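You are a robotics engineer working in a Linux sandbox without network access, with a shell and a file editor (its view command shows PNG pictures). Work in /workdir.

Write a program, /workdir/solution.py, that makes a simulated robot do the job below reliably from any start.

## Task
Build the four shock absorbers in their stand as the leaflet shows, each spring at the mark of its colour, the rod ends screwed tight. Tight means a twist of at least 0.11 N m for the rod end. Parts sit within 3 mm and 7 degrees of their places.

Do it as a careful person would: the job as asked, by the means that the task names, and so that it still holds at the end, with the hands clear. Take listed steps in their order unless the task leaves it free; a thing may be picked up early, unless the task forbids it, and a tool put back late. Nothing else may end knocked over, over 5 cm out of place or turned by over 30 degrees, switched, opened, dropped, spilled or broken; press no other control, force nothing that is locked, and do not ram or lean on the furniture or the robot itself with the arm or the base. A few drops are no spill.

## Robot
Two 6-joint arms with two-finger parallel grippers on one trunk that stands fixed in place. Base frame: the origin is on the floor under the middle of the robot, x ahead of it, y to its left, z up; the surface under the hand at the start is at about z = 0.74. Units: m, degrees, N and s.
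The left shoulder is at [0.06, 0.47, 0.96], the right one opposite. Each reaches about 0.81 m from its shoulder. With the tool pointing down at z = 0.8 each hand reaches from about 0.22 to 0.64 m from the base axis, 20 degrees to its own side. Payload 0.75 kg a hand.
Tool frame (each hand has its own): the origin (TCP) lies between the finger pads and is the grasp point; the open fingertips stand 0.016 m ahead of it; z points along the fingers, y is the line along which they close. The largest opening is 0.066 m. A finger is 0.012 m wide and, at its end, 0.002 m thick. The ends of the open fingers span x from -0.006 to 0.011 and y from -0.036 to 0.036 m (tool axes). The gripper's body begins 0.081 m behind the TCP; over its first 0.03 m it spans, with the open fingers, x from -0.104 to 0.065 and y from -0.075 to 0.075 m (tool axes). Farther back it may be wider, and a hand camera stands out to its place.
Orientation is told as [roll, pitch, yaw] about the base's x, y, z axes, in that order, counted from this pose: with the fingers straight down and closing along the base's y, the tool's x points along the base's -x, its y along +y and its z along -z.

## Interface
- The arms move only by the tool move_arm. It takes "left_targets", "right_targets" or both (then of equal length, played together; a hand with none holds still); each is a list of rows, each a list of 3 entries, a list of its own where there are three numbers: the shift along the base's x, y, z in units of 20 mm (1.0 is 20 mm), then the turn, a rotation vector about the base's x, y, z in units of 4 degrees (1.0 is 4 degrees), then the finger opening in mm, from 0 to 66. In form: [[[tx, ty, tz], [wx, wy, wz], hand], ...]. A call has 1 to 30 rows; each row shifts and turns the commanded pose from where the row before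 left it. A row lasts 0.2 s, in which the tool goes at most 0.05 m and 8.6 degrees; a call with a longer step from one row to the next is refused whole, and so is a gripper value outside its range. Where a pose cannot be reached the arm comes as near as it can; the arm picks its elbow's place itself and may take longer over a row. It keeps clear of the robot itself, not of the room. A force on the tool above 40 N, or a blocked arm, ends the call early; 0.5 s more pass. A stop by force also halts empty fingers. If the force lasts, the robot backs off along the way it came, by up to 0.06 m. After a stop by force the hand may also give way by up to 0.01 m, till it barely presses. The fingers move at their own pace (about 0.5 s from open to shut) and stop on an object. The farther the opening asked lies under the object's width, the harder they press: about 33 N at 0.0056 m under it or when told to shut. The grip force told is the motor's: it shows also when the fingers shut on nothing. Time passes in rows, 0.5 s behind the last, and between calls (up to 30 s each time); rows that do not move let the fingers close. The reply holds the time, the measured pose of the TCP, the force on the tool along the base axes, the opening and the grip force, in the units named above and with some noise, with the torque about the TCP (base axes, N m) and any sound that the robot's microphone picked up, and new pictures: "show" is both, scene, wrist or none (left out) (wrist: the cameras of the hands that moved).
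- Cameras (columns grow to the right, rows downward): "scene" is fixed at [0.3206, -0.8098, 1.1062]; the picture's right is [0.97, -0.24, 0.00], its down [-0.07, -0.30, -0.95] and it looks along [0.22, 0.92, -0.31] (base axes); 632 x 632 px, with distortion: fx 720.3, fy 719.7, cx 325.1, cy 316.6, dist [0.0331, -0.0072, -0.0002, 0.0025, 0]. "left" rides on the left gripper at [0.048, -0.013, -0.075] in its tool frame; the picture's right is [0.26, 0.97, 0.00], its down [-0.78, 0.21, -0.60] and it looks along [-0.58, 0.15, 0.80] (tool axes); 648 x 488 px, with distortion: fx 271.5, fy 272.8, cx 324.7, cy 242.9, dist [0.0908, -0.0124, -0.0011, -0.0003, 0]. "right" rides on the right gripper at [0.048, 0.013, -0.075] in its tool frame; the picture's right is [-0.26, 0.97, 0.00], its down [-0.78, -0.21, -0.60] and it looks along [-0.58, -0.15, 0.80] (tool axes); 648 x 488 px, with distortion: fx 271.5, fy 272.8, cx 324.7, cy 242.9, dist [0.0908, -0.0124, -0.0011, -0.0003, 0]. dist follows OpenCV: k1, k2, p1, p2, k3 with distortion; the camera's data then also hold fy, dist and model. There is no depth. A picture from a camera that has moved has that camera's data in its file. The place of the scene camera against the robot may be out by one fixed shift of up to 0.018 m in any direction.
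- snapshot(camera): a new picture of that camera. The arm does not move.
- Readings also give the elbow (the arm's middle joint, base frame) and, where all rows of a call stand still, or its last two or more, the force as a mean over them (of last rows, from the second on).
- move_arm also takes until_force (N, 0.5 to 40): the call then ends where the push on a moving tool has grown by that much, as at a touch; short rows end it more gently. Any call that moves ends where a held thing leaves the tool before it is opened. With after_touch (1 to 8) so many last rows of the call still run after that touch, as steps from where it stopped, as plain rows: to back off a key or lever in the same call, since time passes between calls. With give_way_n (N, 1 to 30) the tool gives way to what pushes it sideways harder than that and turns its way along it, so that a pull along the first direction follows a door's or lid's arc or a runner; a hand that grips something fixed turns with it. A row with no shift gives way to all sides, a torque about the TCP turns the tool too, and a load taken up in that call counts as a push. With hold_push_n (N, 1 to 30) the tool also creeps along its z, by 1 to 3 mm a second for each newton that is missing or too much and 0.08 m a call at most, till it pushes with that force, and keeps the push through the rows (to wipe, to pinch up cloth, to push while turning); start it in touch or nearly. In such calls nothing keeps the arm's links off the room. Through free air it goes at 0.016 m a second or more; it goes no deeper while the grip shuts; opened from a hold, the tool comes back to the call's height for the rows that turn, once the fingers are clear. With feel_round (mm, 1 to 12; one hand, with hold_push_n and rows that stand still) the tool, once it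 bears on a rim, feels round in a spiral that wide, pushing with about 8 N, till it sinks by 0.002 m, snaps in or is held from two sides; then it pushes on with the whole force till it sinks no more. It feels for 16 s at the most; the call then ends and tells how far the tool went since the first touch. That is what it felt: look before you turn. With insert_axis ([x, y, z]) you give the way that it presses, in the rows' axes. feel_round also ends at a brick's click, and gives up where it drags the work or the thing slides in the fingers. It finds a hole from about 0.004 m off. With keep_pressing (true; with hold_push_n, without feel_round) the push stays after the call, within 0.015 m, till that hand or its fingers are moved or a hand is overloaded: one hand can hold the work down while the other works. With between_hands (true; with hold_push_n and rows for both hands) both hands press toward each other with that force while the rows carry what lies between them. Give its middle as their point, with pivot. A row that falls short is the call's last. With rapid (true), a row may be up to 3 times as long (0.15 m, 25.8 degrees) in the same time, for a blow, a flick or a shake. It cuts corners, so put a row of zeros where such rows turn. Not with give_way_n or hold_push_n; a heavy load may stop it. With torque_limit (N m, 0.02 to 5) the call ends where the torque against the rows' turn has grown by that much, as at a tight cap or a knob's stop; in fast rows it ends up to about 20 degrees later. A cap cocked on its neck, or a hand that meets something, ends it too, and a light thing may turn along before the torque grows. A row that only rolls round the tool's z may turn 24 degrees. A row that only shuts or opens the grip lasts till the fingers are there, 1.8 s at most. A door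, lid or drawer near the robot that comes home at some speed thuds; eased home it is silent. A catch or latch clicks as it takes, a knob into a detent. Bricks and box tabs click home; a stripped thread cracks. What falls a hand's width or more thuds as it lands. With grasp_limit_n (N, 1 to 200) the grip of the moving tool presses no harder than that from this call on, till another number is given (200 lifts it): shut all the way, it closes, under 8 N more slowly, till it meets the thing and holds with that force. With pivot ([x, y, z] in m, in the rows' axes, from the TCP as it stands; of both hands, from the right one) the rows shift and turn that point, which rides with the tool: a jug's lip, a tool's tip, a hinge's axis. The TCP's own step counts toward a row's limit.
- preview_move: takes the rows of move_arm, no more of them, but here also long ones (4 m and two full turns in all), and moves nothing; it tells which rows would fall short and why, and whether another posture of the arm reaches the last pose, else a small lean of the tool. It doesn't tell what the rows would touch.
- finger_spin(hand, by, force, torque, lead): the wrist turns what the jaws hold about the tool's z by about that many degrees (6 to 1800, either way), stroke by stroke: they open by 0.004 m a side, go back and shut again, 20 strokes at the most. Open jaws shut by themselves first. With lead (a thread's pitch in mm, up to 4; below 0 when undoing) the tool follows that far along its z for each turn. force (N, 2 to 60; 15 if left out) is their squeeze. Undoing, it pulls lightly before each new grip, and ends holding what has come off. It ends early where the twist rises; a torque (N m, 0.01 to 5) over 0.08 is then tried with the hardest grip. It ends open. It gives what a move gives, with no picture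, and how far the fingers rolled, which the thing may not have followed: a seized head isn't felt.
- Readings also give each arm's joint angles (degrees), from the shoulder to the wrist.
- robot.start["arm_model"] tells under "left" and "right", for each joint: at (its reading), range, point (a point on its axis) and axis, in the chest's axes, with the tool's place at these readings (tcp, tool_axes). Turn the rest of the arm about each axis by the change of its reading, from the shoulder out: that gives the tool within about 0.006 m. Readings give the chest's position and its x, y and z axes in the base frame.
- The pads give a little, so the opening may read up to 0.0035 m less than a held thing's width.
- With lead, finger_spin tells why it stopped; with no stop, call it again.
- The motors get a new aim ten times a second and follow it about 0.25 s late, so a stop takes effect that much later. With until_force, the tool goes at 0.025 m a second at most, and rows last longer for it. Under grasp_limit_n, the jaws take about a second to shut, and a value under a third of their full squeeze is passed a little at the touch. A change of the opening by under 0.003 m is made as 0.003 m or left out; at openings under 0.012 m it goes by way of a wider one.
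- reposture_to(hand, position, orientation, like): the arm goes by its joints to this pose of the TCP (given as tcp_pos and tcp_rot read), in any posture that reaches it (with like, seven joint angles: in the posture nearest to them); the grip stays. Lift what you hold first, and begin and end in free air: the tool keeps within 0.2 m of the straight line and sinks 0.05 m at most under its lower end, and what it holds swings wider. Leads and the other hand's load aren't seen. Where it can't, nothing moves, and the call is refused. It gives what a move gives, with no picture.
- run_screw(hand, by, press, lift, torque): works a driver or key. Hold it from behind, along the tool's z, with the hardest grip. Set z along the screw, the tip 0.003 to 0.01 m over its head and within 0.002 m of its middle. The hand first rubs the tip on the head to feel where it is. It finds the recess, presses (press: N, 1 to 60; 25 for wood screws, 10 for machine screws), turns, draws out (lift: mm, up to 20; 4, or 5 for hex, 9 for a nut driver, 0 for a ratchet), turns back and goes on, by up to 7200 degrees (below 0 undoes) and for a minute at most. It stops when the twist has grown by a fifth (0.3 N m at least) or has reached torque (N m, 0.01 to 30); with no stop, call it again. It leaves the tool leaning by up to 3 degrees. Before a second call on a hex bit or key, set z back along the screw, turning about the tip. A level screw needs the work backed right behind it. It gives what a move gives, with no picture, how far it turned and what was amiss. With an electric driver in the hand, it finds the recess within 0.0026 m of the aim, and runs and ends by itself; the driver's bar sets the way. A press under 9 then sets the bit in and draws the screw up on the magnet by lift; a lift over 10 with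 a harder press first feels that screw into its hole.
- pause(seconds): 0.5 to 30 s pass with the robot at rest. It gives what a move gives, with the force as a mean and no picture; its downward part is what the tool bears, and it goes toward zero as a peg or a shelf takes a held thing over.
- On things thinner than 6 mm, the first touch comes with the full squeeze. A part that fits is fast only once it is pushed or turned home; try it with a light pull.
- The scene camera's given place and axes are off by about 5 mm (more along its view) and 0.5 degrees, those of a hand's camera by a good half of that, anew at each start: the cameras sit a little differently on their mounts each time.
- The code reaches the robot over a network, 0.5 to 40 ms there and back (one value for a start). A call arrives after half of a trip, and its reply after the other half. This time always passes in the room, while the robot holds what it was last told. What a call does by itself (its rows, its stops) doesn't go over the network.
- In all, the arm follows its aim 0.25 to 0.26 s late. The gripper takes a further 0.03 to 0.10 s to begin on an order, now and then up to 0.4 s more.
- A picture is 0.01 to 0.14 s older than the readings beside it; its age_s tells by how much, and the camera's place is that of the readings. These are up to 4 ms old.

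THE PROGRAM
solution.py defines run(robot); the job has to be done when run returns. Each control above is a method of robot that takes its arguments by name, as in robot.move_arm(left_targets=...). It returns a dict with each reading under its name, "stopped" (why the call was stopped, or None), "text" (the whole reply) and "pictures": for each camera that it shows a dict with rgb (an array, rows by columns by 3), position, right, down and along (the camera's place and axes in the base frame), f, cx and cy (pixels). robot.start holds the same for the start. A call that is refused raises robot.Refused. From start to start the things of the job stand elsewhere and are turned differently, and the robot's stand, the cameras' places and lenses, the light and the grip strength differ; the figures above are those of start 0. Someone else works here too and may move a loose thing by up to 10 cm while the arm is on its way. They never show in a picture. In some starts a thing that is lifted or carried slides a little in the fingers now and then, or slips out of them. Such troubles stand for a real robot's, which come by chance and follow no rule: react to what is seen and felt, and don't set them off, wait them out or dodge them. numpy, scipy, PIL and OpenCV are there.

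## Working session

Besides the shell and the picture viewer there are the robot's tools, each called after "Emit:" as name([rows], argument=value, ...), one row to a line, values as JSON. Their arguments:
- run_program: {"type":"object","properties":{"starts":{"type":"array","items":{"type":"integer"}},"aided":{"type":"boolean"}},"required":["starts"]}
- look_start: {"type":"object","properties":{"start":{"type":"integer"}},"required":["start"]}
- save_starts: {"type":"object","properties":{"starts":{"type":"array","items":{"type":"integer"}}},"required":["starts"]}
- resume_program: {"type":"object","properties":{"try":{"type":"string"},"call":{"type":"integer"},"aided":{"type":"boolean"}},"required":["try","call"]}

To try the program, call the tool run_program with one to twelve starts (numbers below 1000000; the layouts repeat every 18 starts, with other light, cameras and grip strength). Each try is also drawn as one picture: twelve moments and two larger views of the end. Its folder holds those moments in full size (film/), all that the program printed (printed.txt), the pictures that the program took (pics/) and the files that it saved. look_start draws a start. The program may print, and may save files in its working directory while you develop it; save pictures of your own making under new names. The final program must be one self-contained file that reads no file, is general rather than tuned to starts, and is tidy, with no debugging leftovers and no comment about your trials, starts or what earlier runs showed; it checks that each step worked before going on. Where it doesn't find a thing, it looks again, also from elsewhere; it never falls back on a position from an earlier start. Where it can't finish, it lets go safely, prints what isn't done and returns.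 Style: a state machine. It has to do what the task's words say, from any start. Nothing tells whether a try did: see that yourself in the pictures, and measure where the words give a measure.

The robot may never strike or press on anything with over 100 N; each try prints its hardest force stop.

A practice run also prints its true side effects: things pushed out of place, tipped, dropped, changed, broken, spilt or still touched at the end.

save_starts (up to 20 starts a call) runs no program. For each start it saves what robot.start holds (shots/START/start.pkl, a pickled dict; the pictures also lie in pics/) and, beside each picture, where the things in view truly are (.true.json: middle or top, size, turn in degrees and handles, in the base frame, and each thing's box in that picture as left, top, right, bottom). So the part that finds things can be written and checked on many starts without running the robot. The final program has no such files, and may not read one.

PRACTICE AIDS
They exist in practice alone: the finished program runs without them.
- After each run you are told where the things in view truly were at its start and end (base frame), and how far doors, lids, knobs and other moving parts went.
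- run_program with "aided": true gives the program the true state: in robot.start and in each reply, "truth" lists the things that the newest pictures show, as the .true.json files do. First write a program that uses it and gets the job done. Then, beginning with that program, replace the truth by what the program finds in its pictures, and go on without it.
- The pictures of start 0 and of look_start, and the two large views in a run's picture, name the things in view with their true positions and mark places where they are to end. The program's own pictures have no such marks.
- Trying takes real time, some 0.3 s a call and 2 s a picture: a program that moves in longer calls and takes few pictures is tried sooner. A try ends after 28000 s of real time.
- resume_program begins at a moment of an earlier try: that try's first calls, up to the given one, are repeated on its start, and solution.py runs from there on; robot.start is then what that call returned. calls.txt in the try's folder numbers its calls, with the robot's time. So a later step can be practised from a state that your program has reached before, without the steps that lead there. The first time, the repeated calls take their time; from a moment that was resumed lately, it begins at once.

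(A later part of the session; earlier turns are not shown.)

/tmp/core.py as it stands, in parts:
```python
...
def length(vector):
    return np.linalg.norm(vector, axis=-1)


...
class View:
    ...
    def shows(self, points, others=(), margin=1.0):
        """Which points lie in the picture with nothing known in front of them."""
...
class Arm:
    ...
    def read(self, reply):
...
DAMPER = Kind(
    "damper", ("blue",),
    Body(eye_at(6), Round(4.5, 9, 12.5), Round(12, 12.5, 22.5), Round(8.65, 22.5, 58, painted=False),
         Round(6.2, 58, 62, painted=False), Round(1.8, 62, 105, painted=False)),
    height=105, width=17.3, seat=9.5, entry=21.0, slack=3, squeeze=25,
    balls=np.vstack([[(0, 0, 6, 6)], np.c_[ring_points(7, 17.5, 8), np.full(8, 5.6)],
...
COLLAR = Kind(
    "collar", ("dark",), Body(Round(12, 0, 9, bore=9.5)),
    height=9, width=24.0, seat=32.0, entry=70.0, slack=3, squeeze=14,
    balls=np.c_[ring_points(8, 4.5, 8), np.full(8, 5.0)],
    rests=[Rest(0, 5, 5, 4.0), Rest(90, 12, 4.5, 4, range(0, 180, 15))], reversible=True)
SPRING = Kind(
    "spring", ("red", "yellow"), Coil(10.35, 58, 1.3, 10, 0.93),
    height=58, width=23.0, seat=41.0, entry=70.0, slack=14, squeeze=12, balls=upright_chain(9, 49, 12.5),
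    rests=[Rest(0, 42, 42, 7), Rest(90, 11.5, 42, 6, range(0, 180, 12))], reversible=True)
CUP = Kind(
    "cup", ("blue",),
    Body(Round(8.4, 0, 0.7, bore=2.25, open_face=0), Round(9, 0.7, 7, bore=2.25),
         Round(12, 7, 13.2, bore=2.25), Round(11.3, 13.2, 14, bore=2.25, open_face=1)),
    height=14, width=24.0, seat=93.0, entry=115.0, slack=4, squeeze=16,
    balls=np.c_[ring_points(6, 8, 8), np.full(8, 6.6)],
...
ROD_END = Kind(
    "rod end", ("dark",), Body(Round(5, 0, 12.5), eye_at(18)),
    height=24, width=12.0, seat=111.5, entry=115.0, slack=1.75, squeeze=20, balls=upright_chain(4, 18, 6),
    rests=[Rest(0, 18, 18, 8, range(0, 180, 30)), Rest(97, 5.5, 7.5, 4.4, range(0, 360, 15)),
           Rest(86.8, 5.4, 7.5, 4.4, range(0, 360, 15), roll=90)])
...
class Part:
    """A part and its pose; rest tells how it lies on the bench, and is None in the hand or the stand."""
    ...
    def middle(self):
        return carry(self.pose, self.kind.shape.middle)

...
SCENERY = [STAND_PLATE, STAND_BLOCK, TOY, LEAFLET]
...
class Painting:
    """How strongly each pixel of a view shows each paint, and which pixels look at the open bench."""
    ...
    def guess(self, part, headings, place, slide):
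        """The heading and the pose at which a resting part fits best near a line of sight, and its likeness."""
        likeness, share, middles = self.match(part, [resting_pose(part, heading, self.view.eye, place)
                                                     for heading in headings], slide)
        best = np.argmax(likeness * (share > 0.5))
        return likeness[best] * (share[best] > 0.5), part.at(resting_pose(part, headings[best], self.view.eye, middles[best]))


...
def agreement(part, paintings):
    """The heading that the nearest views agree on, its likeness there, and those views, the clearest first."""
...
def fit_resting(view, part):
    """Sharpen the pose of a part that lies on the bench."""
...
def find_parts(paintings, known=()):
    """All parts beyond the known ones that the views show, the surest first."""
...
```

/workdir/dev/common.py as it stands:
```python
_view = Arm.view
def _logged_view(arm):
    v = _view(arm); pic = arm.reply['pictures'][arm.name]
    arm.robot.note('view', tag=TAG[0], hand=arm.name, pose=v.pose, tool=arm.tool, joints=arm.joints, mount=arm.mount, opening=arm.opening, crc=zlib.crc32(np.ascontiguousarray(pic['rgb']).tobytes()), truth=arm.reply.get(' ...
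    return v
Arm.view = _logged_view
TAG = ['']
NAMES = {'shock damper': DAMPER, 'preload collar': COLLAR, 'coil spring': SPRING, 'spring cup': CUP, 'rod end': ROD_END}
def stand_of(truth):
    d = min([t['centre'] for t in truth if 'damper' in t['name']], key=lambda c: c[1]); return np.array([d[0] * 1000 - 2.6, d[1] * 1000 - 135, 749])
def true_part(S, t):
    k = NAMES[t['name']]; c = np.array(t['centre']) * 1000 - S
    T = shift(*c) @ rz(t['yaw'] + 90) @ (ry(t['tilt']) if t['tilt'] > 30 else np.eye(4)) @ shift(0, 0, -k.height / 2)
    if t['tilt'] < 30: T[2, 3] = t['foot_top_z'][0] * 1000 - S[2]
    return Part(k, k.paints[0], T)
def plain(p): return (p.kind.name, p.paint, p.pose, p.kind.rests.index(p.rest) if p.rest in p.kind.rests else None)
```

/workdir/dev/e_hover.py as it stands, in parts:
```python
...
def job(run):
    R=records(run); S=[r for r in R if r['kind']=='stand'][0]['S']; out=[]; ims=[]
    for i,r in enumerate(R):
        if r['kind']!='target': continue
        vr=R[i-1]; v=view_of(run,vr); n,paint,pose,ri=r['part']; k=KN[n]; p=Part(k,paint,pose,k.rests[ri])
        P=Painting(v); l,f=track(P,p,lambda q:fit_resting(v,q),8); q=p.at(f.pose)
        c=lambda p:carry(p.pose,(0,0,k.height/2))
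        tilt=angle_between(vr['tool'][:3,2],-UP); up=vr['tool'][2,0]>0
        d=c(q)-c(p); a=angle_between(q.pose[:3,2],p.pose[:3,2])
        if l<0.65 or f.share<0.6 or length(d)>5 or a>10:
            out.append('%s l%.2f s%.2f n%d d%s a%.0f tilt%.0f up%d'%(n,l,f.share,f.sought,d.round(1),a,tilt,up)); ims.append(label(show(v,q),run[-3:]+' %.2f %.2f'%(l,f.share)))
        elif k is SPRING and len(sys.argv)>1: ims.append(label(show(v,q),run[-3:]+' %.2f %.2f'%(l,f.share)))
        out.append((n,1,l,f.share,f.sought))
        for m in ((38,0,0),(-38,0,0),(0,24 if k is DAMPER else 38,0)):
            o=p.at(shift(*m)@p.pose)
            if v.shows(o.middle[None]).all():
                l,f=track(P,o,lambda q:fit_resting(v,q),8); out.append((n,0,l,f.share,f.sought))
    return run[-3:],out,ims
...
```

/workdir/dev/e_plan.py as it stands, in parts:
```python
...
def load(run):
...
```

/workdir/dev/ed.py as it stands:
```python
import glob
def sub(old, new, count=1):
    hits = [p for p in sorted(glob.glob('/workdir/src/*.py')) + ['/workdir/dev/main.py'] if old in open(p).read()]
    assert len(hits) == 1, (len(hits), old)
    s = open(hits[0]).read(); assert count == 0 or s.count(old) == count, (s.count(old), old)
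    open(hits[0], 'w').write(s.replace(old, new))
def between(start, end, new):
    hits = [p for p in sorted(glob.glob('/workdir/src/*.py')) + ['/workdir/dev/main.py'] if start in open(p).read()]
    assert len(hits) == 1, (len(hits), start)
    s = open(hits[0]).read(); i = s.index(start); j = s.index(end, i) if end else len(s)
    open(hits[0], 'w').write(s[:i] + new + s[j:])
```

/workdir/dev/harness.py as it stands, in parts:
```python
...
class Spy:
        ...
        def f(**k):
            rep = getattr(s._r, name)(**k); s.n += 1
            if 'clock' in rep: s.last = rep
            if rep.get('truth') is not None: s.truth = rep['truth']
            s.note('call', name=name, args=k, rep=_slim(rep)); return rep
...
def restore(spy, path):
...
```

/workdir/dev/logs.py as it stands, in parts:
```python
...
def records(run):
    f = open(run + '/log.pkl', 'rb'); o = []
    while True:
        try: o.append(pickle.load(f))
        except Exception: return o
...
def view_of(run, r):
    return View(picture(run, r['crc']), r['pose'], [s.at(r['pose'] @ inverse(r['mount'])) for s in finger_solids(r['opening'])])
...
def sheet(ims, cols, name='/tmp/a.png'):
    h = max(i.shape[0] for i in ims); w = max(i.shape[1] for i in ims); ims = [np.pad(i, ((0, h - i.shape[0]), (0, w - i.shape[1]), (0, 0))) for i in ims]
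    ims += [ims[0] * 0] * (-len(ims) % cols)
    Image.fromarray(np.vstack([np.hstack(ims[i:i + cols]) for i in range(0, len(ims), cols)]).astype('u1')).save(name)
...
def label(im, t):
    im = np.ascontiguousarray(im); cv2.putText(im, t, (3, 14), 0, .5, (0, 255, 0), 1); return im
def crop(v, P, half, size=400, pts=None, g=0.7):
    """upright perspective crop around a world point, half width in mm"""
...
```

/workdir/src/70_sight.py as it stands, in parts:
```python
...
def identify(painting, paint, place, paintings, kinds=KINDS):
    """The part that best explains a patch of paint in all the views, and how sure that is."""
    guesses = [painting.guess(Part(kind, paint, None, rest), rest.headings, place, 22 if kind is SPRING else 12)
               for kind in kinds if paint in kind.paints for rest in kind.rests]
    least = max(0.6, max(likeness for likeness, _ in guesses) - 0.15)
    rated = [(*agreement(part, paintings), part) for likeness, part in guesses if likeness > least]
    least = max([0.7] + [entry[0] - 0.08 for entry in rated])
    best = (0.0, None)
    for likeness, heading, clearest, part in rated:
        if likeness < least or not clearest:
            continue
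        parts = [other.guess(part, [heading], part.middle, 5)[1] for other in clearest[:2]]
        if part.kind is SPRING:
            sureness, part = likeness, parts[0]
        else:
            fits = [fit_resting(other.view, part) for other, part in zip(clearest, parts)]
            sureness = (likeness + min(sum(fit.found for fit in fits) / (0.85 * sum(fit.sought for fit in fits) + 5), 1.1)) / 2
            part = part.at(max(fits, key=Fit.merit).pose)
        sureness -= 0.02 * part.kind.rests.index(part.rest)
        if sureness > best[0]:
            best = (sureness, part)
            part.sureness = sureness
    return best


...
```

```bash
cd /workdir && for s in 368 373 374 367 370 376; do echo "== $s"; grep -B7 -A7 SETBACK runs/040_start$s/trace.txt | cut -c1-190; done | head -170
```

```text
== 368
  found in 29 views (195 seeds): cu[ -45 -231]1.02 co[-115  231]1.01 cu[  34 -370]0.99 co[-125   77]0.99 co[-116  279]0.99 sp[  96 -236]0.97 sp[  34 -261]0.96 sp[  24 -135]0.96 sp[  93 -191]
CHOOSE n45 t160

APPROACH n45 t160 right collar slot -72 cost 4.9 at [ 73. -14.  12.] t90 pick 33u put 33u -> [ -44. -160.   12.]
  track [-1.9  0.5 -0.4] a9 rest1 true [ 8.6  4.8 -7.6] t0 y-111.0
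PICK n46 t182
  descend 18.2/18.9 2.8/0.7 [-1.9 -1.1 -2.6]
  SETBACK the part was lost
INSPECT n54 t196
  sight [0.2 0.1 0. ]
SURVEY n55 t199
  found in 4 views (35 seeds): co[80 -8]1.02 cu[ 78 -86]0.87
CHOOSE n60 t214

APPROACH n60 t214 left collar slot -72 cost 1.6 at [80. -8.  5.] t0 pick 33u put 33u -> [-110.  160.    0.]
== 373
SURVEY n13 t48
  found in 16 views (166 seeds): cu[ -60 -219]1.03 co[-128  231]1.03 co[-130   95]1.03 co[-98 277]1.00 cu[   9 -321]0.99 ro[-110 -328]0.98 ro[ -79 -157]0.95 sp[  89 -331]0.95 ro[-130 -255]0.
CHOOSE n30 t95

APPROACH n30 t95 left collar slot -72 cost 4.2 at [ 84. -16.  12.] t88 pick 33u put 35u -> [-104.  160.   12.]
  track [-1.   0.5 -0.5] a8 rest1 true [ 5.9 -7.  -7.5] t0 y28.0
PICK n31 t122
  SETBACK the hand does not get to its place
RECOVER n47 t147
INSPECT n52 t156
  sight [0.1 0.1 0. ]
CHOOSE n53 t160

APPROACH n53 t160 left collar slot -72 cost 4.3 at [ 83. -16.  12.] t92 pick 33u put 31u -> [-104.  160.   12.]
  track [-0.3 -1.1 -0.4] a7 rest1 true [ 6.2 -5.9 -7.1] t0 y28.0
PICK n54 t164
  descend 22.0/19.6 [-1.5  1.3 -2.4]
  SETBACK the part was lost
INSPECT n61 t176
  sight [ 0.1  0.  -0. ]
SURVEY n62 t180
  found in 4 views (43 seeds): co[ 95 -30]1.03 cu[82 43]0.99 cu[ 89 -75]0.90
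CHOOSE n67 t194

APPROACH n67 t194 left collar slot -72 cost 0.6 at [ 95. -30.   5.] t1 pick 33u put 33u -> [-100.  160.    0.]
--
  land 6 [-0.2 -0.4 -0.3] trim [0.1 0.1 0.1 0.2 0.1 0.2]
  press 4.8 5.0 5.3 4.5 5.2 2.8' 3.0' 1.8' 0.1' 0.2' foot [ 1.7 -0.1 41. ]
  released true [1.6 0.  0. ] t0 y-38.0
CHOOSE n381 t772

APPROACH n381 t772 right spring slot -24 cost 11.2 at [ 172. -240.    2.] t90 pick 26u put 26u -> [-161.  -41.   11.]
  track [ 4.  -2.5 -0.3] a7 rest1 true [-1.6  0.3 -0.2] t90 y-85.0
  SETBACK the spring could not be reached
CHOOSE n382 t784
  SETBACK parts were in the way

APPROACH n382 t784 right spring slot -24 cost 0.1 at [  98. -184.   29.] t0 pick 33u put 33u -> [   0. -190.    0.]
  track [ 0.9 -1.3  0.3] a1 rest0 true [ 0.7 -0.1 -0.3] t0 y-128.0
PICK n383 t796
  descend 29.8/30.0 [-0.2 -0.5 -0.4]
  held w22.3 share 0.98/314 d[0.4 0.1 3.7] pitch -1.9 tilt 1.1  true [-0.4 -0.4  0.3] t1 y-132.0
CARRY n390 t809
== 374
  land 7 [0.1 0.5 1.2] trim [0.  0.1 0.3 0.2 0.3 0. ]
  press 3.7' 2.9' 2.3' 0.6' 0.0' 0.2' foot [ -0.2   2.2 110.7]
  released 
CHOOSE n669 t1311

APPROACH n669 t1311 right rod end slot 72 cost 9.2 at [ -72. -165.    5.] t98 pick 18a put 80u
  track [ 2.6 -0.4 -0.1] a2 rest1 
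  SETBACK the rod end could not be reached
CHOOSE n670 t1320

APPROACH n670 t1320 right rod end slot 72 cost 9.1 at [ -69. -165.    5.] t98 pick 18u put 19u -> [-156.   -4.    6.]
  track [-0.6 -0.3 -0. ] a3 rest1 
PICK n671 t1338
  descend 14.6/14.4 [-1.  -0.7 -0.6]
  held w11.1 share 0.95/40 d[0.4 0.3 0.2] pitch -0.5 tilt 99.7  
== 367
FIT n620 t1269
  press 2.3' 2.2' 1.5' 2.8' 0.1' 0.2' foot [  0.1   1.7 109.4]
  released 
CHOOSE n633 t1285

APPROACH n633 t1285 right rod end slot 72 cost 5.7 at [  39. -181.   12.] t1 pick 40a put 41a
  track None 
  SETBACK the rod end was not where it had been seen
SURVEY n635 t1297
  found in 4 views (4 seeds): ro[-134 -143]0.95
CHOOSE n639 t1310

APPROACH n639 t1310 right rod end slot 72 cost 3.1 at [-134. -143.    5.] t96 pick 18u put 78a
  track [-0.4  1.1 -0.1] a1 rest1 
PICK n640 t1314
== 370
  released true [ 1.6 -1.  -0. ] t0 y-78.0
INSPECT n392 t774
  sight [ 0.1 -0.1  0.1]
CHOOSE n393 t780

APPROACH n393 t780 right cup slot -72 cost 2.6 at [-129. -246.    7.] t0 pick 40a put 40a
  track None 
  SETBACK the cup was not where it had been seen
SURVEY n394 t788
  found in 4 views (27 seeds): cu[ -82 -269]0.97 cu[-125 -149]0.96 ro[ -47 -230]0.95
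CHOOSE n398 t802

APPROACH n398 t802 right cup slot -72 cost 2.6 at [ -13. -323.   -2.] t1 pick 40a put 39a
  track [ 0.4 -1.1  0.5] a0 rest0 true [ 0.2  1.  -0.6] t0 y82.0
PICK n399 t815
== 376
  released true [0.6 1.  0. ] t0 y-90.0
INSPECT n128 t302
  sight [ 0.1  0.1 -0. ]
CHOOSE n129 t307

APPROACH n129 t307 left collar slot -72 cost 2.5 at [-115.  279.    5.] t1 pick 40a put 39a
  track None 
  SETBACK the collar was not where it had been seen
SURVEY n130 t315
  found in 4 views (17 seeds): co[-59 262]1.02 co[-115  231]1.01
CHOOSE n134 t328

APPROACH n134 t328 left collar slot -72 cost 2.6 at [-115.  231.    5.] t0 pick 40a put 40a
  track [-0.4  0.7  0.7] a1 rest0 true [ 1.4 -0.3 -1.3] t0 y-90.0
PICK n135 t337
```

```bash
cd /workdir && cat dev/logs.py | head -60; cat src/50_parts.py
```

```text
import glob, pickle, zlib, json, os, sys
import numpy as np
from PIL import Image
exec(open('/workdir/dev/core_loader.py').read())
def records(run):
    f = open(run + '/log.pkl', 'rb'); o = []
    while True:
        try: o.append(pickle.load(f))
        except Exception: return o
_idx = {}
def picture(run, crc):
    if run not in _idx:
        c = run + '/crc.json'
        if not os.path.exists(c):
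            json.dump({zlib.crc32(np.array(Image.open(p).convert('RGB')).tobytes()): p for p in glob.glob(run + '/pics/*.png')}, open(c, 'w'))
        _idx[run] = json.load(open(c))
    p = _idx[run][str(crc)]; d = json.load(open(p[:-3] + 'json')); d['rgb'] = np.array(Image.open(p).convert('RGB')); return d
def view_of(run, r):
    return View(picture(run, r['crc']), r['pose'], [s.at(r['pose'] @ inverse(r['mount'])) for s in finger_solids(r['opening'])])
def views(run, word=''):
    return [r for r in records(run) if r['kind'] == 'view' and word in r['tag']]
def sheet(ims, cols, name='/tmp/a.png'):
    h = max(i.shape[0] for i in ims); w = max(i.shape[1] for i in ims); ims = [np.pad(i, ((0, h - i.shape[0]), (0, w - i.shape[1]), (0, 0))) for i in ims]
    ims += [ims[0] * 0] * (-len(ims) % cols)
    Image.fromarray(np.vstack([np.hstack(ims[i:i + cols]) for i in range(0, len(ims), cols)]).astype('u1')).save(name)
def bright(rgb, g=0.7): return (255 * (np.clip(rgb, 0, 255) / 255.) ** g).astype('u1')
def label(im, t):
    im = np.ascontiguousarray(im); cv2.putText(im, t, (3, 14), 0, .5, (0, 255, 0), 1); return im
def crop(v, P, half, size=400, pts=None, g=0.7):
    """upright perspective crop around a world point, half width in mm"""
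    P = np.array(P, float); f = unit(P - v.eye); a = unit(np.cross(f, UP)); b = np.cross(f, a); t = np.linspace(-half, half, size)
    uv = v.project(P + a * t[None, :, None] + b * t[:, None, None]).astype('f4')
    im = bright(cv2.remap(v.rgb, uv[..., 0], uv[..., 1], cv2.INTER_CUBIC), g)
    for Q, col in pts or []:
        if not len(Q): continue
        d = np.atleast_2d(Q) - v.eye; d = d / (d @ f)[:, None] * length(P - v.eye)
        for x, y in zip(d @ a, d @ b): cv2.circle(im, (int(round((x + half) / 2 / half * (size - 1) * 16)), int(round((y + half) / 2 / half * (size - 1) * 16))), 14, col, -1, cv2.LINE_AA, 4)
    return im
def flat(v, T, half, z0, z1, res=0.1, g=0.7, grid=5):
    """picture laid on the plane through a part's axis that faces the camera"""
    e = carry(inverse(T), v.eye); a = unit(np.array([-e[1], e[0], 0])); u = np.arange(-half, half, res); w = np.arange(z1, z0, -res)
    uv = v.project(carry(T, (a * u[None, :, None] + UP * w[:, None, None]).reshape(-1, 3))).reshape(len(w), len(u), 2).astype('f4')
    im = bright(cv2.remap(v.rgb, uv[..., 0], uv[..., 1], cv2.INTER_CUBIC), g)
    for k in range(int(np.ceil(z0 / grid)) * grid, int(z1), grid):
        y = int(round((z1 - k) / res)); im[y - 1:y, ::4] = (0, 255, 0); cv2.putText(im, str(k), (0, y - 2), 0, .4, (0, 255, 0))
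    for k in range(-int(half // grid) * grid, int(half), grid): im[::4, int(round((k + half) / res))] = (0, 255, 0)
    return im
def replay(run, n0, n1):
    """joint commands (integrated from the rows) and readings between two calls, from the checkpoint at n0"""
    import types
    G = globals()
    if 'restore' not in G:
        src = open('/workdir/dev/common.py').read() + open('/workdir/dev/harness.py').read() + open('/workdir/dev/common.py').read(); exec(src[src.index('def restore'):].split('_view = Arm.view')[0], G)
    for k, v in G.items():
        if isinstance(v, type): setattr(sys.modules['sol'], k, v)
    B, state = restore(None, run + '/ck/%04d.pkl' % n0); out = []; cmd = {a.name: links(a.sign, a.command)[3] for a in B.arms}
    for r in records(run):
        if r['kind'] == 'call' and n0 < r['n'] <= n1 and r['name'] == 'move_arm':
            a = [a for a in B.arms if a.name + '_targets' in r['args']][0]; rows = r['args'][a.name + '_targets']
            for t, w, g in rows: cmd[a.name] = nudged(cmd[a.name], np.r_[np.array(t) * 20, np.array(w) * 4])
# ---------------------------------------------------------------- the bench

BOARD_X, BOARD_Y = (-186.0, 140.0), (-300.0, 300.0)
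TABLE_X, TABLE_Y, TABLE_TOP = (-230.0, 230.0), (-600.0, 600.0), -9.0
PEGS = [(65.6, -135.0 - 48 * i) for i in range(4)]
PINS = [(-94.4, -135.0 - 48 * i) for i in range(4)]
RACK_X, RACK_Y, RACK_HEIGHT = (-21.0, 7.5), [135.0 + 48 * i for i in range(4)], 17.0
RACK = box((RACK_X[0] - 3, RACK_X[1] + 3), (RACK_Y[0] - 17, RACK_Y[-1] + 17), (0, 10))
LEAFLET = Solid([(x, y, z) for x, z in ((186, TABLE_TOP), (400, TABLE_TOP), (290, 280)) for y in (-225, 225)])
TOY = box((160, 400), (255, 480), (TABLE_TOP, 120))


def ground_at(points, margin=0.0):
    """Height of the board or the table under the points."""
    x, y = points[..., 0], points[..., 1]
    on_board = (x > BOARD_X[0] - margin) & (x < BOARD_X[1] + margin) & (abs(y) < BOARD_Y[1] + margin)
    return np.where(on_board, 0.0, TABLE_TOP)


def ball_chain(start, end, radius):
    """A rod as a row of balls (x, y, z, radius), which is how obstacles are kept."""
    count = int(length(np.subtract(end, start)) / max(radius, 4)) + 2
    return np.c_[np.linspace(start, end, count), np.full(count, radius)]


def upright_chain(low, high, radius):
    return ball_chain((0, 0, low), (0, 0, high), radius)


def balls_at(pose, balls):
    return np.c_[carry(pose, balls[:, :3]), balls[:, 3]]


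FIXED_BALLS = np.vstack(
    [ball_chain((x, -90, 12), (x, 90, 12), 9.5) for x in (-9, 9)]
    + [ball_chain((x, -98, 1), (x, 98, 1), 7.5) for x in (-35, 35)]
    + [[(x, y, 5.5, 9)] for x, y in PEGS] + [[(x, y, 3, 2)] for x, y in PINS]
    + [ball_chain((x, RACK_Y[0] - 13, 3), (x, RACK_Y[-1] + 13, 3), 5) for x in RACK_X]
    + [[(x, y + side, 12, 2.5)] for x in RACK_X for y in RACK_Y for side in (-11, 11)])


# ---------------------------------------------------------------- kinds of parts

PAD = np.array([(-0.7, 0, FINGER_TIP), (9.5, 0, FINGER_TIP), (15.4, 0, -15), (-11.8, 0, -15)])
TIP_ROOM = 1.0
LEANS = np.array([-54, -47, -40, -33, -26, -18, -10, 0, 10, 18, 26, 33, 40, 47, 54])


def pads_around(tilt, camera_above, dip):
    """Pose of a tilted tool whose pads are centred on the origin and reach that far below it."""
    turned = hanging(0, tilt, 180 * camera_above)
    corners = carry(turned, PAD)
    sides = np.roll(corners, 1, 0) - corners
    level = corners[:, 2].min() + dip
    share = (level - corners[:, 2]) / (sides[:, 2] + 1e-9)
    crossings = (corners[:, 0] + share * sides[:, 0])[(share >= 0) & (share <= 1)]
    return shift(-crossings.mean(), 0, -level) @ turned


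class Rest:
    """A way in which a part lies on a flat top; the headings are those that look different.

    The part is taken at the contact height of its axis, which is lift above the top, with pads that
    reach dip below that and may be banked about the axis. A part that looks alike from all sides may be
    taken from any of them.
    """

    def __init__(self, tilt, lift, contact, dip, headings=(0,), roll=0, banks=(0,)):
        self.lift, self.contact, self.dip, self.headings = lift, contact, dip, headings
        self.standing, self.round = tilt % 180 == 0, len(headings) == 1
        self.pose = shift(0, 0, lift) @ ry(tilt) @ rz(roll) @ shift(0, 0, -contact)
        leans = LEANS[LEANS >= 0] if self.round else LEANS
        self.pads = np.array([rx(bank) @ pads_around(lean, above, dip)
                              for bank in banks for lean in leans for above in (0, 1)])
        self.holds = inverse(self.pose) @ raised(self.pads, lift)


class Kind:
    """A kind of part. Its frame has the origin under its foot and z up, as it stands in the finished job.

    Heights in the stand: seat is where the foot ends, entry where it first meets something narrow.
    A part that bears within the slack above its seat is on.
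    """

    def __init__(self, name, paints, shape, height, width, seat, entry, slack, squeeze, balls, rests, reversible=False):
        self.name, self.paints, self.shape, self.height, self.width = name, paints, shape, height, width
        self.seat, self.entry, self.slack, self.squeeze = seat, entry, slack, squeeze
        self.balls, self.rests, self.reversible = balls, rests, reversible


def eye_at(height):
    return Round(6, -3.5, 3.5, shift(0, 0, height) @ ry(90), ring=3.5)


DAMPER = Kind(
    "damper", ("blue",),
    Body(eye_at(6), Round(4.5, 9, 12.5), Round(12, 12.5, 22.5), Round(8.65, 22.5, 58, painted=False),
         Round(6.2, 58, 62, painted=False), Round(1.8, 62, 105, painted=False)),
    height=105, width=17.3, seat=9.5, entry=21.0, slack=3, squeeze=25,
    balls=np.vstack([[(0, 0, 6, 6)], np.c_[ring_points(7, 17.5, 8), np.full(8, 5.6)],
                     upright_chain(27, 54, 9), upright_chain(63, 103, 2)]),
    rests=[Rest(94.8, 10.3, 43, 6, range(0, 360, 15), banks=(0, 8, -8, 16, -16))])
COLLAR = Kind(
    "collar", ("dark",), Body(Round(12, 0, 9, bore=9.5)),
    height=9, width=24.0, seat=32.0, entry=70.0, slack=3, squeeze=14,
    balls=np.c_[ring_points(8, 4.5, 8), np.full(8, 5.0)],
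    rests=[Rest(0, 5, 5, 4.0), Rest(90, 12, 4.5, 4, range(0, 180, 15))], reversible=True)
SPRING = Kind(
    "spring", ("red", "yellow"), Coil(10.35, 58, 1.3, 10, 0.93),
    height=58, width=23.0, seat=41.0, entry=70.0, slack=14, squeeze=12, balls=upright_chain(9, 49, 12.5),
    rests=[Rest(0, 42, 42, 7), Rest(90, 11.5, 42, 6, range(0, 180, 12))], reversible=True)
CUP = Kind(
    "cup", ("blue",),
    Body(Round(8.4, 0, 0.7, bore=2.25, open_face=0), Round(9, 0.7, 7, bore=2.25),
         Round(12, 7, 13.2, bore=2.25), Round(11.3, 13.2, 14, bore=2.25, open_face=1)),
    height=14, width=24.0, seat=93.0, entry=115.0, slack=4, squeeze=16,
    balls=np.c_[ring_points(6, 8, 8), np.full(8, 6.6)],
    rests=[Rest(0, 10.5, 10.5, 5.5), Rest(62, 12.2, 10.5, 4.5, range(0, 360, 20)), Rest(180, 4.5, 9.5, 3.6)])
ROD_END = Kind(
    "rod end", ("dark",), Body(Round(5, 0, 12.5), eye_at(18)),
    height=24, width=12.0, seat=111.5, entry=115.0, slack=1.75, squeeze=20, balls=upright_chain(4, 18, 6),
    rests=[Rest(0, 18, 18, 8, range(0, 180, 30)), Rest(97, 5.5, 7.5, 4.4, range(0, 360, 15)),
           Rest(86.8, 5.4, 7.5, 4.4, range(0, 360, 15), roll=90)])
KINDS = (DAMPER, COLLAR, SPRING, CUP, ROD_END)
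SHOCK_TOP = DAMPER.seat + DAMPER.height


def paint_for(kind, slot):
    return kind.paints[0 if slot > 0 else -1]


class Part:
    """A part and its pose; rest tells how it lies on the bench, and is None in the hand or the stand."""

    def __init__(self, kind, paint, pose, rest=None):
        self.kind, self.paint, self.pose, self.rest = kind, paint, pose, rest
        self.sureness = 1.0

    def at(self, pose):
        return Part(self.kind, self.paint, pose, self.rest)

    @property
    def middle(self):
        return carry(self.pose, self.kind.shape.middle)

    @property
    def tilt(self):
        return angle_between(self.pose[:3, 2], UP)

    @property
    def racked(self):
        """Whether this is a damper in the rack, which holds it level and square with its eye flat."""
        body = carry(self.pose, 45 * UP) * [1, 1, 0]
        return self.kind is DAMPER and RACK.distance(body) < 1 and self.pose[0, 2] > 0.98

    @property
    def balls(self):
        return balls_at(self.pose, self.kind.balls)

    @property
    def solid(self):
        return drum(self.kind.width / 2, 0, self.kind.height, 8).at(self.pose)

    @property
    def sides(self):
        """The part, and the same part seen end for end where either end may become its foot."""
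        either = self.kind.reversible and not self.rest.standing
        return [self] + [self.at(self.pose @ shift(0, 0, self.kind.height) @ rx(180))] * either

    def grasps(self, turns):
        """Tool poses, by turn and lean, that take the resting part with the pads upright and off the ground."""
        rest = self.rest
        contact = carry(self.pose, UP * rest.contact)
        ground = ground_at(contact + ring_points(self.kind.width / 2, 0, 8)).max()
        contact[2] = max(contact[2], ground + rest.dip + TIP_ROOM)
        along = (self.pose @ inverse(rest.pose))[:2, 0] if rest.standing else self.pose[:2, 2]
        return (shift(*contact) @ rz(yaw_of(along) + (turns if rest.round else turns[:1])))[:, None] @ rest.pads
```

```bash
cd /workdir && export OMP_NUM_THREADS=1 OPENBLAS_NUM_THREADS=1 && cat dev/core_loader.py | head -20; cat > /tmp/t1.py <<'E'
exec(open('/workdir/dev/logs.py').read())
ims=[]
for s,P in ((368,(80,-8,5)),(373,(90,-23,5))):
    run='/workdir/runs/040_start%d'%s
    V=[r for r in records(run) if r['kind']=='view']
    V=[r for r in V if r['tag'] in('SURVEY','APPROACH') and r['n']<=(46 if s==368 else 31)]
    out=[]
    for r in V:
        v=view_of(run,r)
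        if v.shows(np.array([P],float))[0]: out.append((length(v.eye-P),r,v))
    out.sort(key=lambda a:(a[1]['tag']!='APPROACH',a[0]))
    for d,r,v in out[:5]: ims.append(label(crop(v,P,35,250),'%d %s n%d d%.0f'%(s,r['tag'][:3],r['n'],d)))
    while len(ims)%5: ims.append(ims[0]*0)
sheet(ims,5)
E
python /tmp/t1.py
```

```text
import glob as _g
exec(compile(''.join(open(f).read() for f in sorted(_g.glob('/workdir/src/[0-9]*.py'))), '/tmp/core.py', 'exec'))
open('/tmp/core.py', 'w').write(''.join(open(f).read() for f in sorted(_g.glob('/workdir/src/[0-9]*.py'))))
np.set_printoptions(precision=2, suppress=True, linewidth=200)
import types as _t, sys as _s
_m = _t.ModuleType('sol'); _m.__dict__.update({k: v for k, v in globals().items() if isinstance(v, type)}); _s.modules['sol'] = _m
```

View /tmp/a.png

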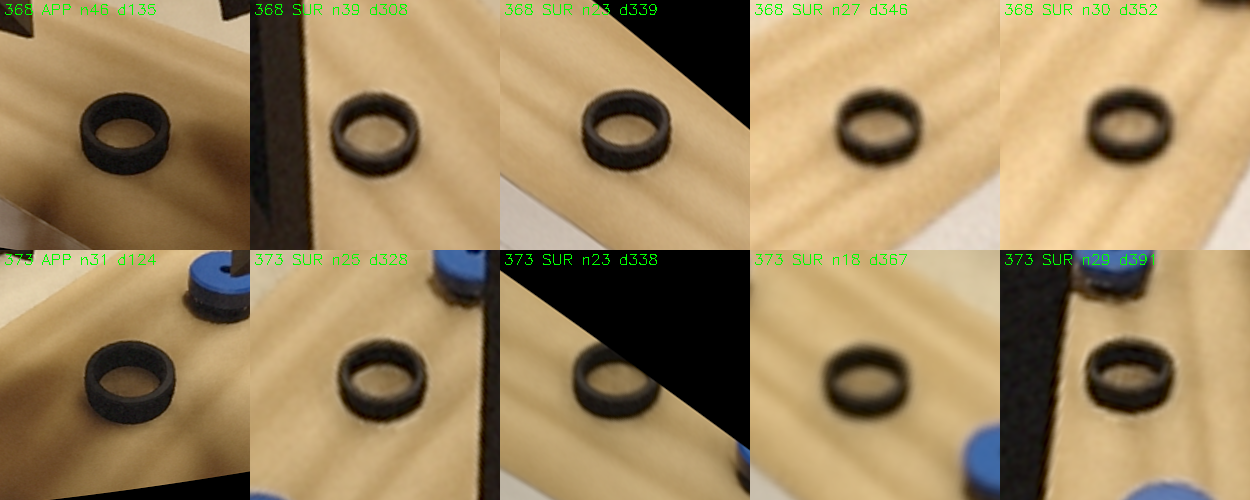

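```bash
cd /workdir && export OMP_NUM_THREADS=1 OPENBLAS_NUM_THREADS=1 && cat dev/cks.py; cat > /tmp/t2.py <<'E'
exec(open('/workdir/dev/cks.py').read())
for s,P,ck in ((368,(80,-8,5),45),(373,(90,-23,5),30)):
    run='/workdir/runs/040_start%d'%s
    B,_=restore(None,run+'/ck/%04d.pkl'%ck)
    R=records(run)
    V=[r for r in R if r['kind']=='view' and r['tag']=='SURVEY' and r['n']<=ck]
    print(V[0].keys())
    PS=[]
    for r in V:
        v=view_of(run,r); a=min(B.arms,key=lambda a:abs(a.mount-r['mount']).max()); PS.append(Painting(v,a.wood,SCENERY))
    seeds=sorted(((*seed,p) for p in PS for seed in p.seeds()),key=lambda s:s[0])
    for rank,paint,place,p in seeds:
        if paint!='dark' or length((place-P)[:2])>25: continue
        print(s,'seed',round(rank),place)
        for rest in COLLAR.rests:
            l,part=p.guess(Part(COLLAR,'dark',None,rest),rest.headings,place,12)
            lk,h,cl=agreement(part,PS)
            parts=[o.guess(part,[h],part.middle,5)[1] for o in cl[:2]]
            fits=[fit_resting(o.view,q) for o,q in zip(cl,parts)]
            print('   rest',COLLAR.rests.index(rest),'%.2f %.2f'%(l,lk),[(f.found,f.sought) for f in fits],[q.middle.round() for q in parts])
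E
python /tmp/t2.py 2>&1 | head -50
```

```text
exec(open('/workdir/dev/logs.py').read())
G=globals(); src=open('/workdir/dev/harness.py').read(); exec(src[src.index('def restore'):].split('_view = Arm.view')[0],G)
for k,v in list(G.items()):
    if isinstance(v,type): setattr(sys.modules['sol'],k,v)
def ck(run,word,nth=0):
    n=[int(l.split()[1][1:]) for l in open(run+'/trace.txt') if l.startswith(word.split('|')[0]) and word.split('|')[-1] in l][nth]
    return restore(None,run+'/ck/%04d.pkl'%n)[0]
dict_keys(['tag', 'hand', 'pose', 'tool', 'joints', 'mount', 'opening', 'crc', 'truth', 'kind', 'n'])
368 seed 433 [ 86. -10.   5.]
   rest 0 0.00 0.95 [(81, 95), (93, 93)] [array([ 79., -10.,   4.]), array([79., -8.,  4.])]
   rest 1 0.74 0.86 [(87, 92), (83, 92)] [array([ 74., -14.,  12.]), array([ 74., -15.,  12.])]
368 seed 516 [84. -4.  5.]
   rest 0 0.96 0.95 [(81, 95), (93, 93)] [array([80., -9.,  4.]), array([79., -9.,  4.])]
   rest 1 0.92 0.87 [(87, 92), (83, 92)] [array([ 74., -15.,  12.]), array([ 74., -15.,  12.])]
368 seed 606 [86. -4.  5.]
   rest 0 0.96 0.94 [(81, 95), (93, 93)] [array([ 79., -10.,   4.]), array([78., -8.,  4.])]
   rest 1 0.95 0.86 [(87, 92), (83, 92)] [array([ 73., -15.,  12.]), array([ 74., -15.,  12.])]
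368 seed 625 [ 84. -14.   5.]
   rest 0 0.96 0.95 [(81, 95), (93, 93)] [array([ 79., -10.,   4.]), array([78., -8.,  4.])]
   rest 1 0.92 0.84 [(94, 94), (91, 94)] [array([72., -2., 12.]), array([75., -1., 12.])]
368 seed 640 [ 82. -14.   5.]
   rest 0 0.94 0.94 [(81, 95), (93, 93)] [array([80., -9.,  4.]), array([79., -8.,  4.])]
   rest 1 0.90 0.84 [(94, 94), (91, 93)] [array([73., -3., 12.]), array([75., -1., 12.])]
368 seed 684 [80. -4.  5.]
   rest 0 0.96 0.94 [(81, 95), (93, 93)] [array([79., -9.,  4.]), array([78., -8.,  4.])]
   rest 1 0.90 0.86 [(87, 92), (83, 92)] [array([ 73., -15.,  12.]), array([ 74., -15.,  12.])]
368 seed 730 [ 82. -12.   5.]
   rest 0 0.94 0.94 [(81, 95), (93, 93)] [array([ 79., -10.,   4.]), array([79., -8.,  4.])]
   rest 1 0.89 0.83 [(94, 94), (90, 93)] [array([73., -2., 12.]), array([74., -2., 12.])]
368 seed 818 [ 82. -14.   5.]
   rest 0 0.97 0.94 [(81, 95), (93, 93)] [array([ 80., -10.,   4.]), array([79., -9.,  4.])]
   rest 1 0.89 0.83 [(94, 94), (91, 94)] [array([72., -2., 12.]), array([75., -1., 12.])]
dict_keys(['tag', 'hand', 'pose', 'tool', 'joints', 'mount', 'opening', 'crc', 'truth', 'kind', 'n'])
373 seed 483 [ 96. -24.   5.]
   rest 0 0.00 0.93 [(93, 93), (92, 93)] [array([ 87., -22.,   4.]), array([ 87., -24.,   4.])]
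   rest 1 0.82 0.87 [(94, 94), (53, 90)] [array([ 84., -17.,  12.]), array([ 81., -28.,  12.])]
373 seed 501 [ 98. -24.   5.]
   rest 0 0.00 0.93 [(93, 93), (92, 93)] [array([ 88., -22.,   4.]), array([ 87., -23.,   4.])]
   rest 1 0.00 0.84 [(94, 94), (58, 92)] [array([ 83., -18.,  12.]), array([ 81., -30.,  12.])]
373 seed 571 [ 80. -26.   5.]
   rest 0 0.92 0.93 [(93, 93), (92, 93)] [array([ 87., -22.,   4.]), array([ 87., -23.,   4.])]
   rest 1 0.91 0.80 [(60, 91), (52, 90)] [array([ 82., -19.,  12.]), array([ 81., -29.,  12.])]
373 seed 573 [ 90. -30.   5.]
   rest 0 0.98 0.93 [(93, 93), (92, 93)] [array([ 87., -22.,   4.]), array([ 87., -23.,   4.])]
   rest 1 0.97 0.87 [(93, 93), (16, 71)] [array([ 83., -16.,  12.]), array([ 79., -26.,  12.])]
373 seed 674 [ 90. -18.   5.]
   rest 0 0.92 0.93 [(93, 93), (92, 93)] [array([ 87., -22.,   4.]), array([ 86., -23.,   4.])]
   rest 1 0.86 0.75 [(64, 94), (32, 72)] [array([ 80., -29.,  12.]), array([ 79., -21.,  12.])]
373 seed 736 [ 84. -26.   5.]
   rest 0 0.93 0.93 [(93, 93), (92, 93)] [array([ 87., -22.,   4.]), array([ 86., -23.,   4.])]
   rest 1 0.90 0.85 [(93, 93), (20, 71)] [array([ 84., -17.,  12.]), array([ 83., -22.,  12.])]
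373 seed 795 [ 86. -26.   5.]
   rest 0 0.94 0.93 [(93, 93), (92, 93)] [array([ 87., -22.,   4.]), array([ 86., -24.,   4.])]
   rest 1 0.88 0.77 [(57, 92), (94, 94)] [array([ 81., -30.,  12.]), array([ 83., -21.,  12.])]
373 seed 867 [ 92. -20.   5.]
   rest 0 0.95 0.93 [(93, 93), (92, 93)] [array([ 87., -22.,   4.]), array([ 87., -24.,   4.])]
   rest 1 0.87 0.76 [(57, 92), (43, 98)] [array([ 81., -29.,  12.]), array([ 86., -36.,  12.])]
```

```bash
cd /workdir && export OMP_NUM_THREADS=1 OPENBLAS_NUM_THREADS=1 && cat > /tmp/t3.py <<'E'
exec(open('/workdir/dev/cks.py').read())
import re,time
exec(open('/workdir/dev/common.py').read().split('def stand_of')[0]) if 0 else None
NAMES={'shock damper':DAMPER,'preload collar':COLLAR,'coil spring':SPRING,'spring cup':CUP,'rod end':ROD_END}
out={}
for run in sorted(glob.glob('/workdir/runs/040_start*')+glob.glob('/workdir/runs/039_start*'))[int(sys.argv[2])::2]:
    if run.endswith('196'): continue
    ckn=[int(l.split()[1][1:]) for l in open(run+'/trace.txt') if l.startswith('CHOOSE')][0]
    B,_=restore(None,run+'/ck/%04d.pkl'%ckn)
    R=[]
    f=open(run+'/log.pkl','rb')
    while True:
        r=pickle.load(f)
        if r.get('n',0)>ckn: break
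        R.append(r)
    V=[r for r in R if r['kind']=='view' and r['tag']=='SURVEY']
    PS=[]
    for r in V:
        v=view_of(run,r); a=min(B.arms,key=lambda a:abs(a.mount-r['mount']).max()); PS.append(Painting(v,a.wood,SCENERY))
    t=time.process_time(); F=find_parts(PS)
    out[run]=([(p.kind.name,p.kind.rests.index(p.rest),p.middle,p.sureness) for p in F],time.process_time()-t)
pickle.dump(out,open('/tmp/sv_%s_%s.pkl'%(sys.argv[1],sys.argv[2]),'wb'))
E
(time python /tmp/t3.py old 0) 2>&1 | tail -4 & python /tmp/t3.py old 1; wait; ls /tmp/sv_*
```

```text
real	3m0.596s
user	2m54.268s
sys	0m2.931s
/tmp/sv_old_0.pkl
/tmp/sv_old_1.pkl
```

```bash
cd /workdir && export OMP_NUM_THREADS=1 OPENBLAS_NUM_THREADS=1 && python - <<'E'
exec(open('/workdir/dev/ed.py').read())
sub('''    """The part that best explains a patch of paint in all the views, and how sure that is."""
''','''    """The part that best explains a patch of paint in all the views, and how sure that is.

    A guess of no likeness is one that this view shows too little of; the other views judge it.
    """
''')
sub('''    least = max(0.6, max(likeness for likeness, _ in guesses) - 0.15)
    rated = [(*agreement(part, paintings), part) for likeness, part in guesses if likeness > least]
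    least = max([0.7] + [entry[0] - 0.08 for entry in rated])
    best = (0.0, None)
''','''    best, likeliest = (0.0, None), max(likeness for likeness, _ in guesses)
    if likeliest <= 0.6:
        return best
    rated = [(*agreement(part, paintings), part) for likeness, part in guesses
             if likeness > max(0.6, likeliest - 0.15) or likeness == 0]
    least = max([0.7] + [entry[0] - 0.08 for entry in rated])
''')
E
python /tmp/t3.py new 0 & python /tmp/t3.py new 1; wait; cat > /tmp/t4.py <<'E'
import pickle,numpy as np,sys
L=lambda n:{**pickle.load(open('/tmp/sv_%s_0.pkl'%n,'rb')),**pickle.load(open('/tmp/sv_%s_1.pkl'%n,'rb'))}
A,B=L('old'),L('new')
for run in sorted(A):
    a,ta=A[run];b,tb=B[run]
    same=lambda p,q:p[0]==q[0] and p[1]==q[1] and np.linalg.norm(p[2]-q[2])<4
    f=lambda p:'%s/%d%s%.2f'%(p[0][:3],p[1],p[2].round().astype(int),p[3])
    print(run[-12:],len(a),len(b),'%.0f %.0f'%(ta,tb),'OLD',*[f(p) for p in a if not any(same(p,q) for q in b)],'NEW',*[f(p) for p in b if not any(same(p,q) for q in a)])
E
python /tmp/t4.py
```

```text
039_start182 20 20 11 8 OLD NEW
039_start184 21 21 11 11 OLD NEW
039_start185 20 20 13 14 OLD NEW
039_start186 20 20 17 15 OLD cup/1[  41 -341    2]0.80 NEW cup/0[  41 -340   -2]0.92
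039_start188 20 20 11 13 OLD NEW
039_start189 20 20 11 14 OLD NEW
039_start191 20 20 19 19 OLD NEW
039_start192 20 20 13 12 OLD rod/1[ -61 -109    5]0.87 NEW rod/2[ -61 -108    6]0.73
039_start194 20 20 10 12 OLD NEW
039_start195 20 20 14 14 OLD spr/1[  67 -239   11]0.85 cup/1[-74  46  11]0.81 NEW spr/0[  48 -242   29]0.94 cup/0[-73  46   7]0.89
039_start197 20 20 13 14 OLD NEW
040_start360 20 20 12 12 OLD NEW
040_start361 20 20 10 12 OLD NEW
040_start362 20 20 14 12 OLD NEW
040_start363 21 21 13 14 OLD NEW
040_start365 20 20 13 12 OLD col/1[ 82 243  12]0.90 NEW col/0[ 88 245   5]1.02
040_start367 21 21 16 16 OLD NEW
040_start368 23 23 15 13 OLD col/1[ 73 -14  12]0.94 NEW col/0[79 -8  5]1.00
040_start370 20 20 17 17 OLD NEW
040_start371 20 20 15 13 OLD NEW
040_start373 20 20 15 12 OLD col/1[ 83 -16  12]0.87 NEW col/0[ 87 -23   5]1.01
040_start374 20 20 12 10 OLD spr/1[  50 -135   12]0.78 NEW spr/0[  39 -133   29]0.93
040_start376 20 20 16 13 OLD NEW
```

```bash
cd /workdir && export OMP_NUM_THREADS=1 OPENBLAS_NUM_THREADS=1 && cat > /tmp/t5.py <<'E'
exec(open('/workdir/dev/cks.py').read())
run='/workdir/runs/039_start192'; P=(-61,-109,5)
ck=[int(l.split()[1][1:]) for l in open(run+'/trace.txt') if l.startswith('CHOOSE')][0]
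B,_=restore(None,run+'/ck/%04d.pkl'%ck)
V=[r for r in records(run) if r['kind']=='view' and r['tag']=='SURVEY' and r['n']<=ck]
PS=[]
for r in V:
    v=view_of(run,r); a=min(B.arms,key=lambda a:abs(a.mount-r['mount']).max()); PS.append(Painting(v,a.wood,SCENERY))
seeds=sorted(((*seed,p) for p in PS for seed in p.seeds()),key=lambda s:s[0]); ims=[]
for rank,paint,place,p in seeds:
    if paint!='dark' or length((place-P)[:2])>25: continue
    print('seed',round(rank),place); ims.append(crop(p.view,P,30,250))
    for K in (COLLAR,ROD_END):
      for rest in K.rests:
        l,part=p.guess(Part(K,'dark',None,rest),rest.headings,place,12)
        lk,h,cl=agreement(part,PS)
        parts=[o.guess(part,[h],part.middle,5)[1] for o in cl[:2]]
        fits=[fit_resting(o.view,q) for o,q in zip(cl,parts)]
        if lk>.6: print('   rest',K.name,K.rests.index(rest),'%.2f %.2f'%(l,lk),h,[(f.found,f.sought) for f in fits],[q.middle.round() for q in parts])
sheet(ims,5)
E
python /tmp/t5.py | head -30; grep -A3 "APPROACH.*rod end.*\[ *-6[0-9]. *-1[01]" runs/039_start192/trace.txt | cut -c1-150
```

```text
seed 273 [ -68. -104.    5.]
   rest collar 1 0.00 0.74 75 [(42, 71), (35, 55)] [array([ -64., -111.,   12.]), array([ -63., -113.,   12.])]
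   rest rod end 0 0.91 0.75 120 [(12, 59), (23, 57)] [array([ -67., -108.,   12.]), array([ -65., -108.,   12.])]
   rest rod end 1 0.68 0.80 150 [(37, 85), (30, 85)] [array([ -69., -104.,    5.]), array([ -69., -105.,    5.])]
   rest rod end 2 0.00 0.82 330 [(58, 95), (54, 83)] [array([ -61., -109.,    6.]), array([ -63., -114.,    6.])]
seed 316 [ -64. -108.    5.]
   rest collar 1 0.76 0.68 60 [(44, 72), (44, 97)] [array([ -63., -111.,   12.]), array([ -63., -109.,   12.])]
   rest rod end 0 0.78 0.76 120 [(23, 70), (28, 56)] [array([ -66., -107.,   12.]), array([ -65., -109.,   12.])]
   rest rod end 1 0.92 0.88 345 [(76, 85), (58, 83)] [array([ -60., -109.,    5.]), array([ -64., -112.,    5.])]
   rest rod end 2 0.87 0.87 330 [(60, 95), (48, 75)] [array([ -61., -109.,    6.]), array([ -61., -111.,    6.])]
seed 386 [ -64. -108.    5.]
   rest collar 1 0.81 0.70 60 [(44, 72), (47, 97)] [array([ -62., -110.,   12.]), array([ -62., -111.,   12.])]
   rest rod end 0 0.79 0.76 120 [(26, 68), (24, 58)] [array([ -67., -108.,   12.]), array([ -65., -108.,   12.])]
   rest rod end 1 0.94 0.87 345 [(76, 85), (64, 96)] [array([ -60., -108.,    5.]), array([ -64., -111.,    5.])]
   rest rod end 2 0.94 0.87 330 [(57, 93), (47, 74)] [array([ -61., -109.,    6.]), array([ -60., -112.,    6.])]
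seed 386 [ -64. -110.    5.]
   rest collar 1 0.79 0.68 60 [(44, 72), (43, 96)] [array([ -63., -110.,   12.]), array([ -62., -111.,   12.])]
   rest rod end 0 0.77 0.76 120 [(19, 66), (22, 58)] [array([ -67., -108.,   12.]), array([ -65., -108.,   12.])]
   rest rod end 1 0.93 0.92 345 [(76, 85), (62, 72)] [array([ -60., -109.,    5.]), array([ -60., -110.,    5.])]
   rest rod end 2 0.89 0.83 315 [(41, 70), (50, 82)] [array([ -62., -110.,    6.]), array([ -64., -116.,    6.])]
seed 738 [ -66. -112.    5.]
   rest collar 1 0.60 0.75 75 [(45, 71), (37, 59)] [array([ -63., -110.,   12.]), array([ -62., -112.,   12.])]
   rest rod end 0 0.66 0.77 120 [(22, 69), (23, 58)] [array([ -67., -108.,   12.]), array([ -65., -108.,   12.])]
   rest rod end 1 0.83 0.91 345 [(76, 85), (52, 58)] [array([ -61., -109.,    5.]), array([ -61., -109.,    5.])]
   rest rod end 2 0.79 0.85 315 [(39, 70), (38, 83)] [array([ -63., -110.,    6.]), array([ -62., -113.,    6.])]
seed 813 [ -56. -104.    5.]
   rest collar 1 0.59 0.66 60 [(44, 72), (43, 96)] [array([ -62., -109.,   12.]), array([ -63., -110.,   12.])]
   rest rod end 0 0.69 0.65 150 [(25, 59), (33, 65)] [array([ -62., -106.,   12.]), array([ -64., -110.,   12.])]
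   rest rod end 1 0.79 0.88 345 [(76, 85), (66, 96)] [array([ -60., -109.,    5.]), array([ -64., -111.,    5.])]
   rest rod end 2 0.71 0.62 105 [(18, 67), (28, 97)] [array([ -65., -101.,    6.]), array([-67., -99.,   6.])]
APPROACH n593 t1118 left rod end slot 72 cost 9.5 at [ -61. -109.    5.] t97 pick 18u put 18u -> [-152.   -7.    6.]
  track [-0.8  0.2 -0. ] a4 rest1 true [1.3 0.6 0.1] t97 y67.0
PICK n596 t1144
  descend 13.9/14.0 [-0.6  0.8 -0.2]
```

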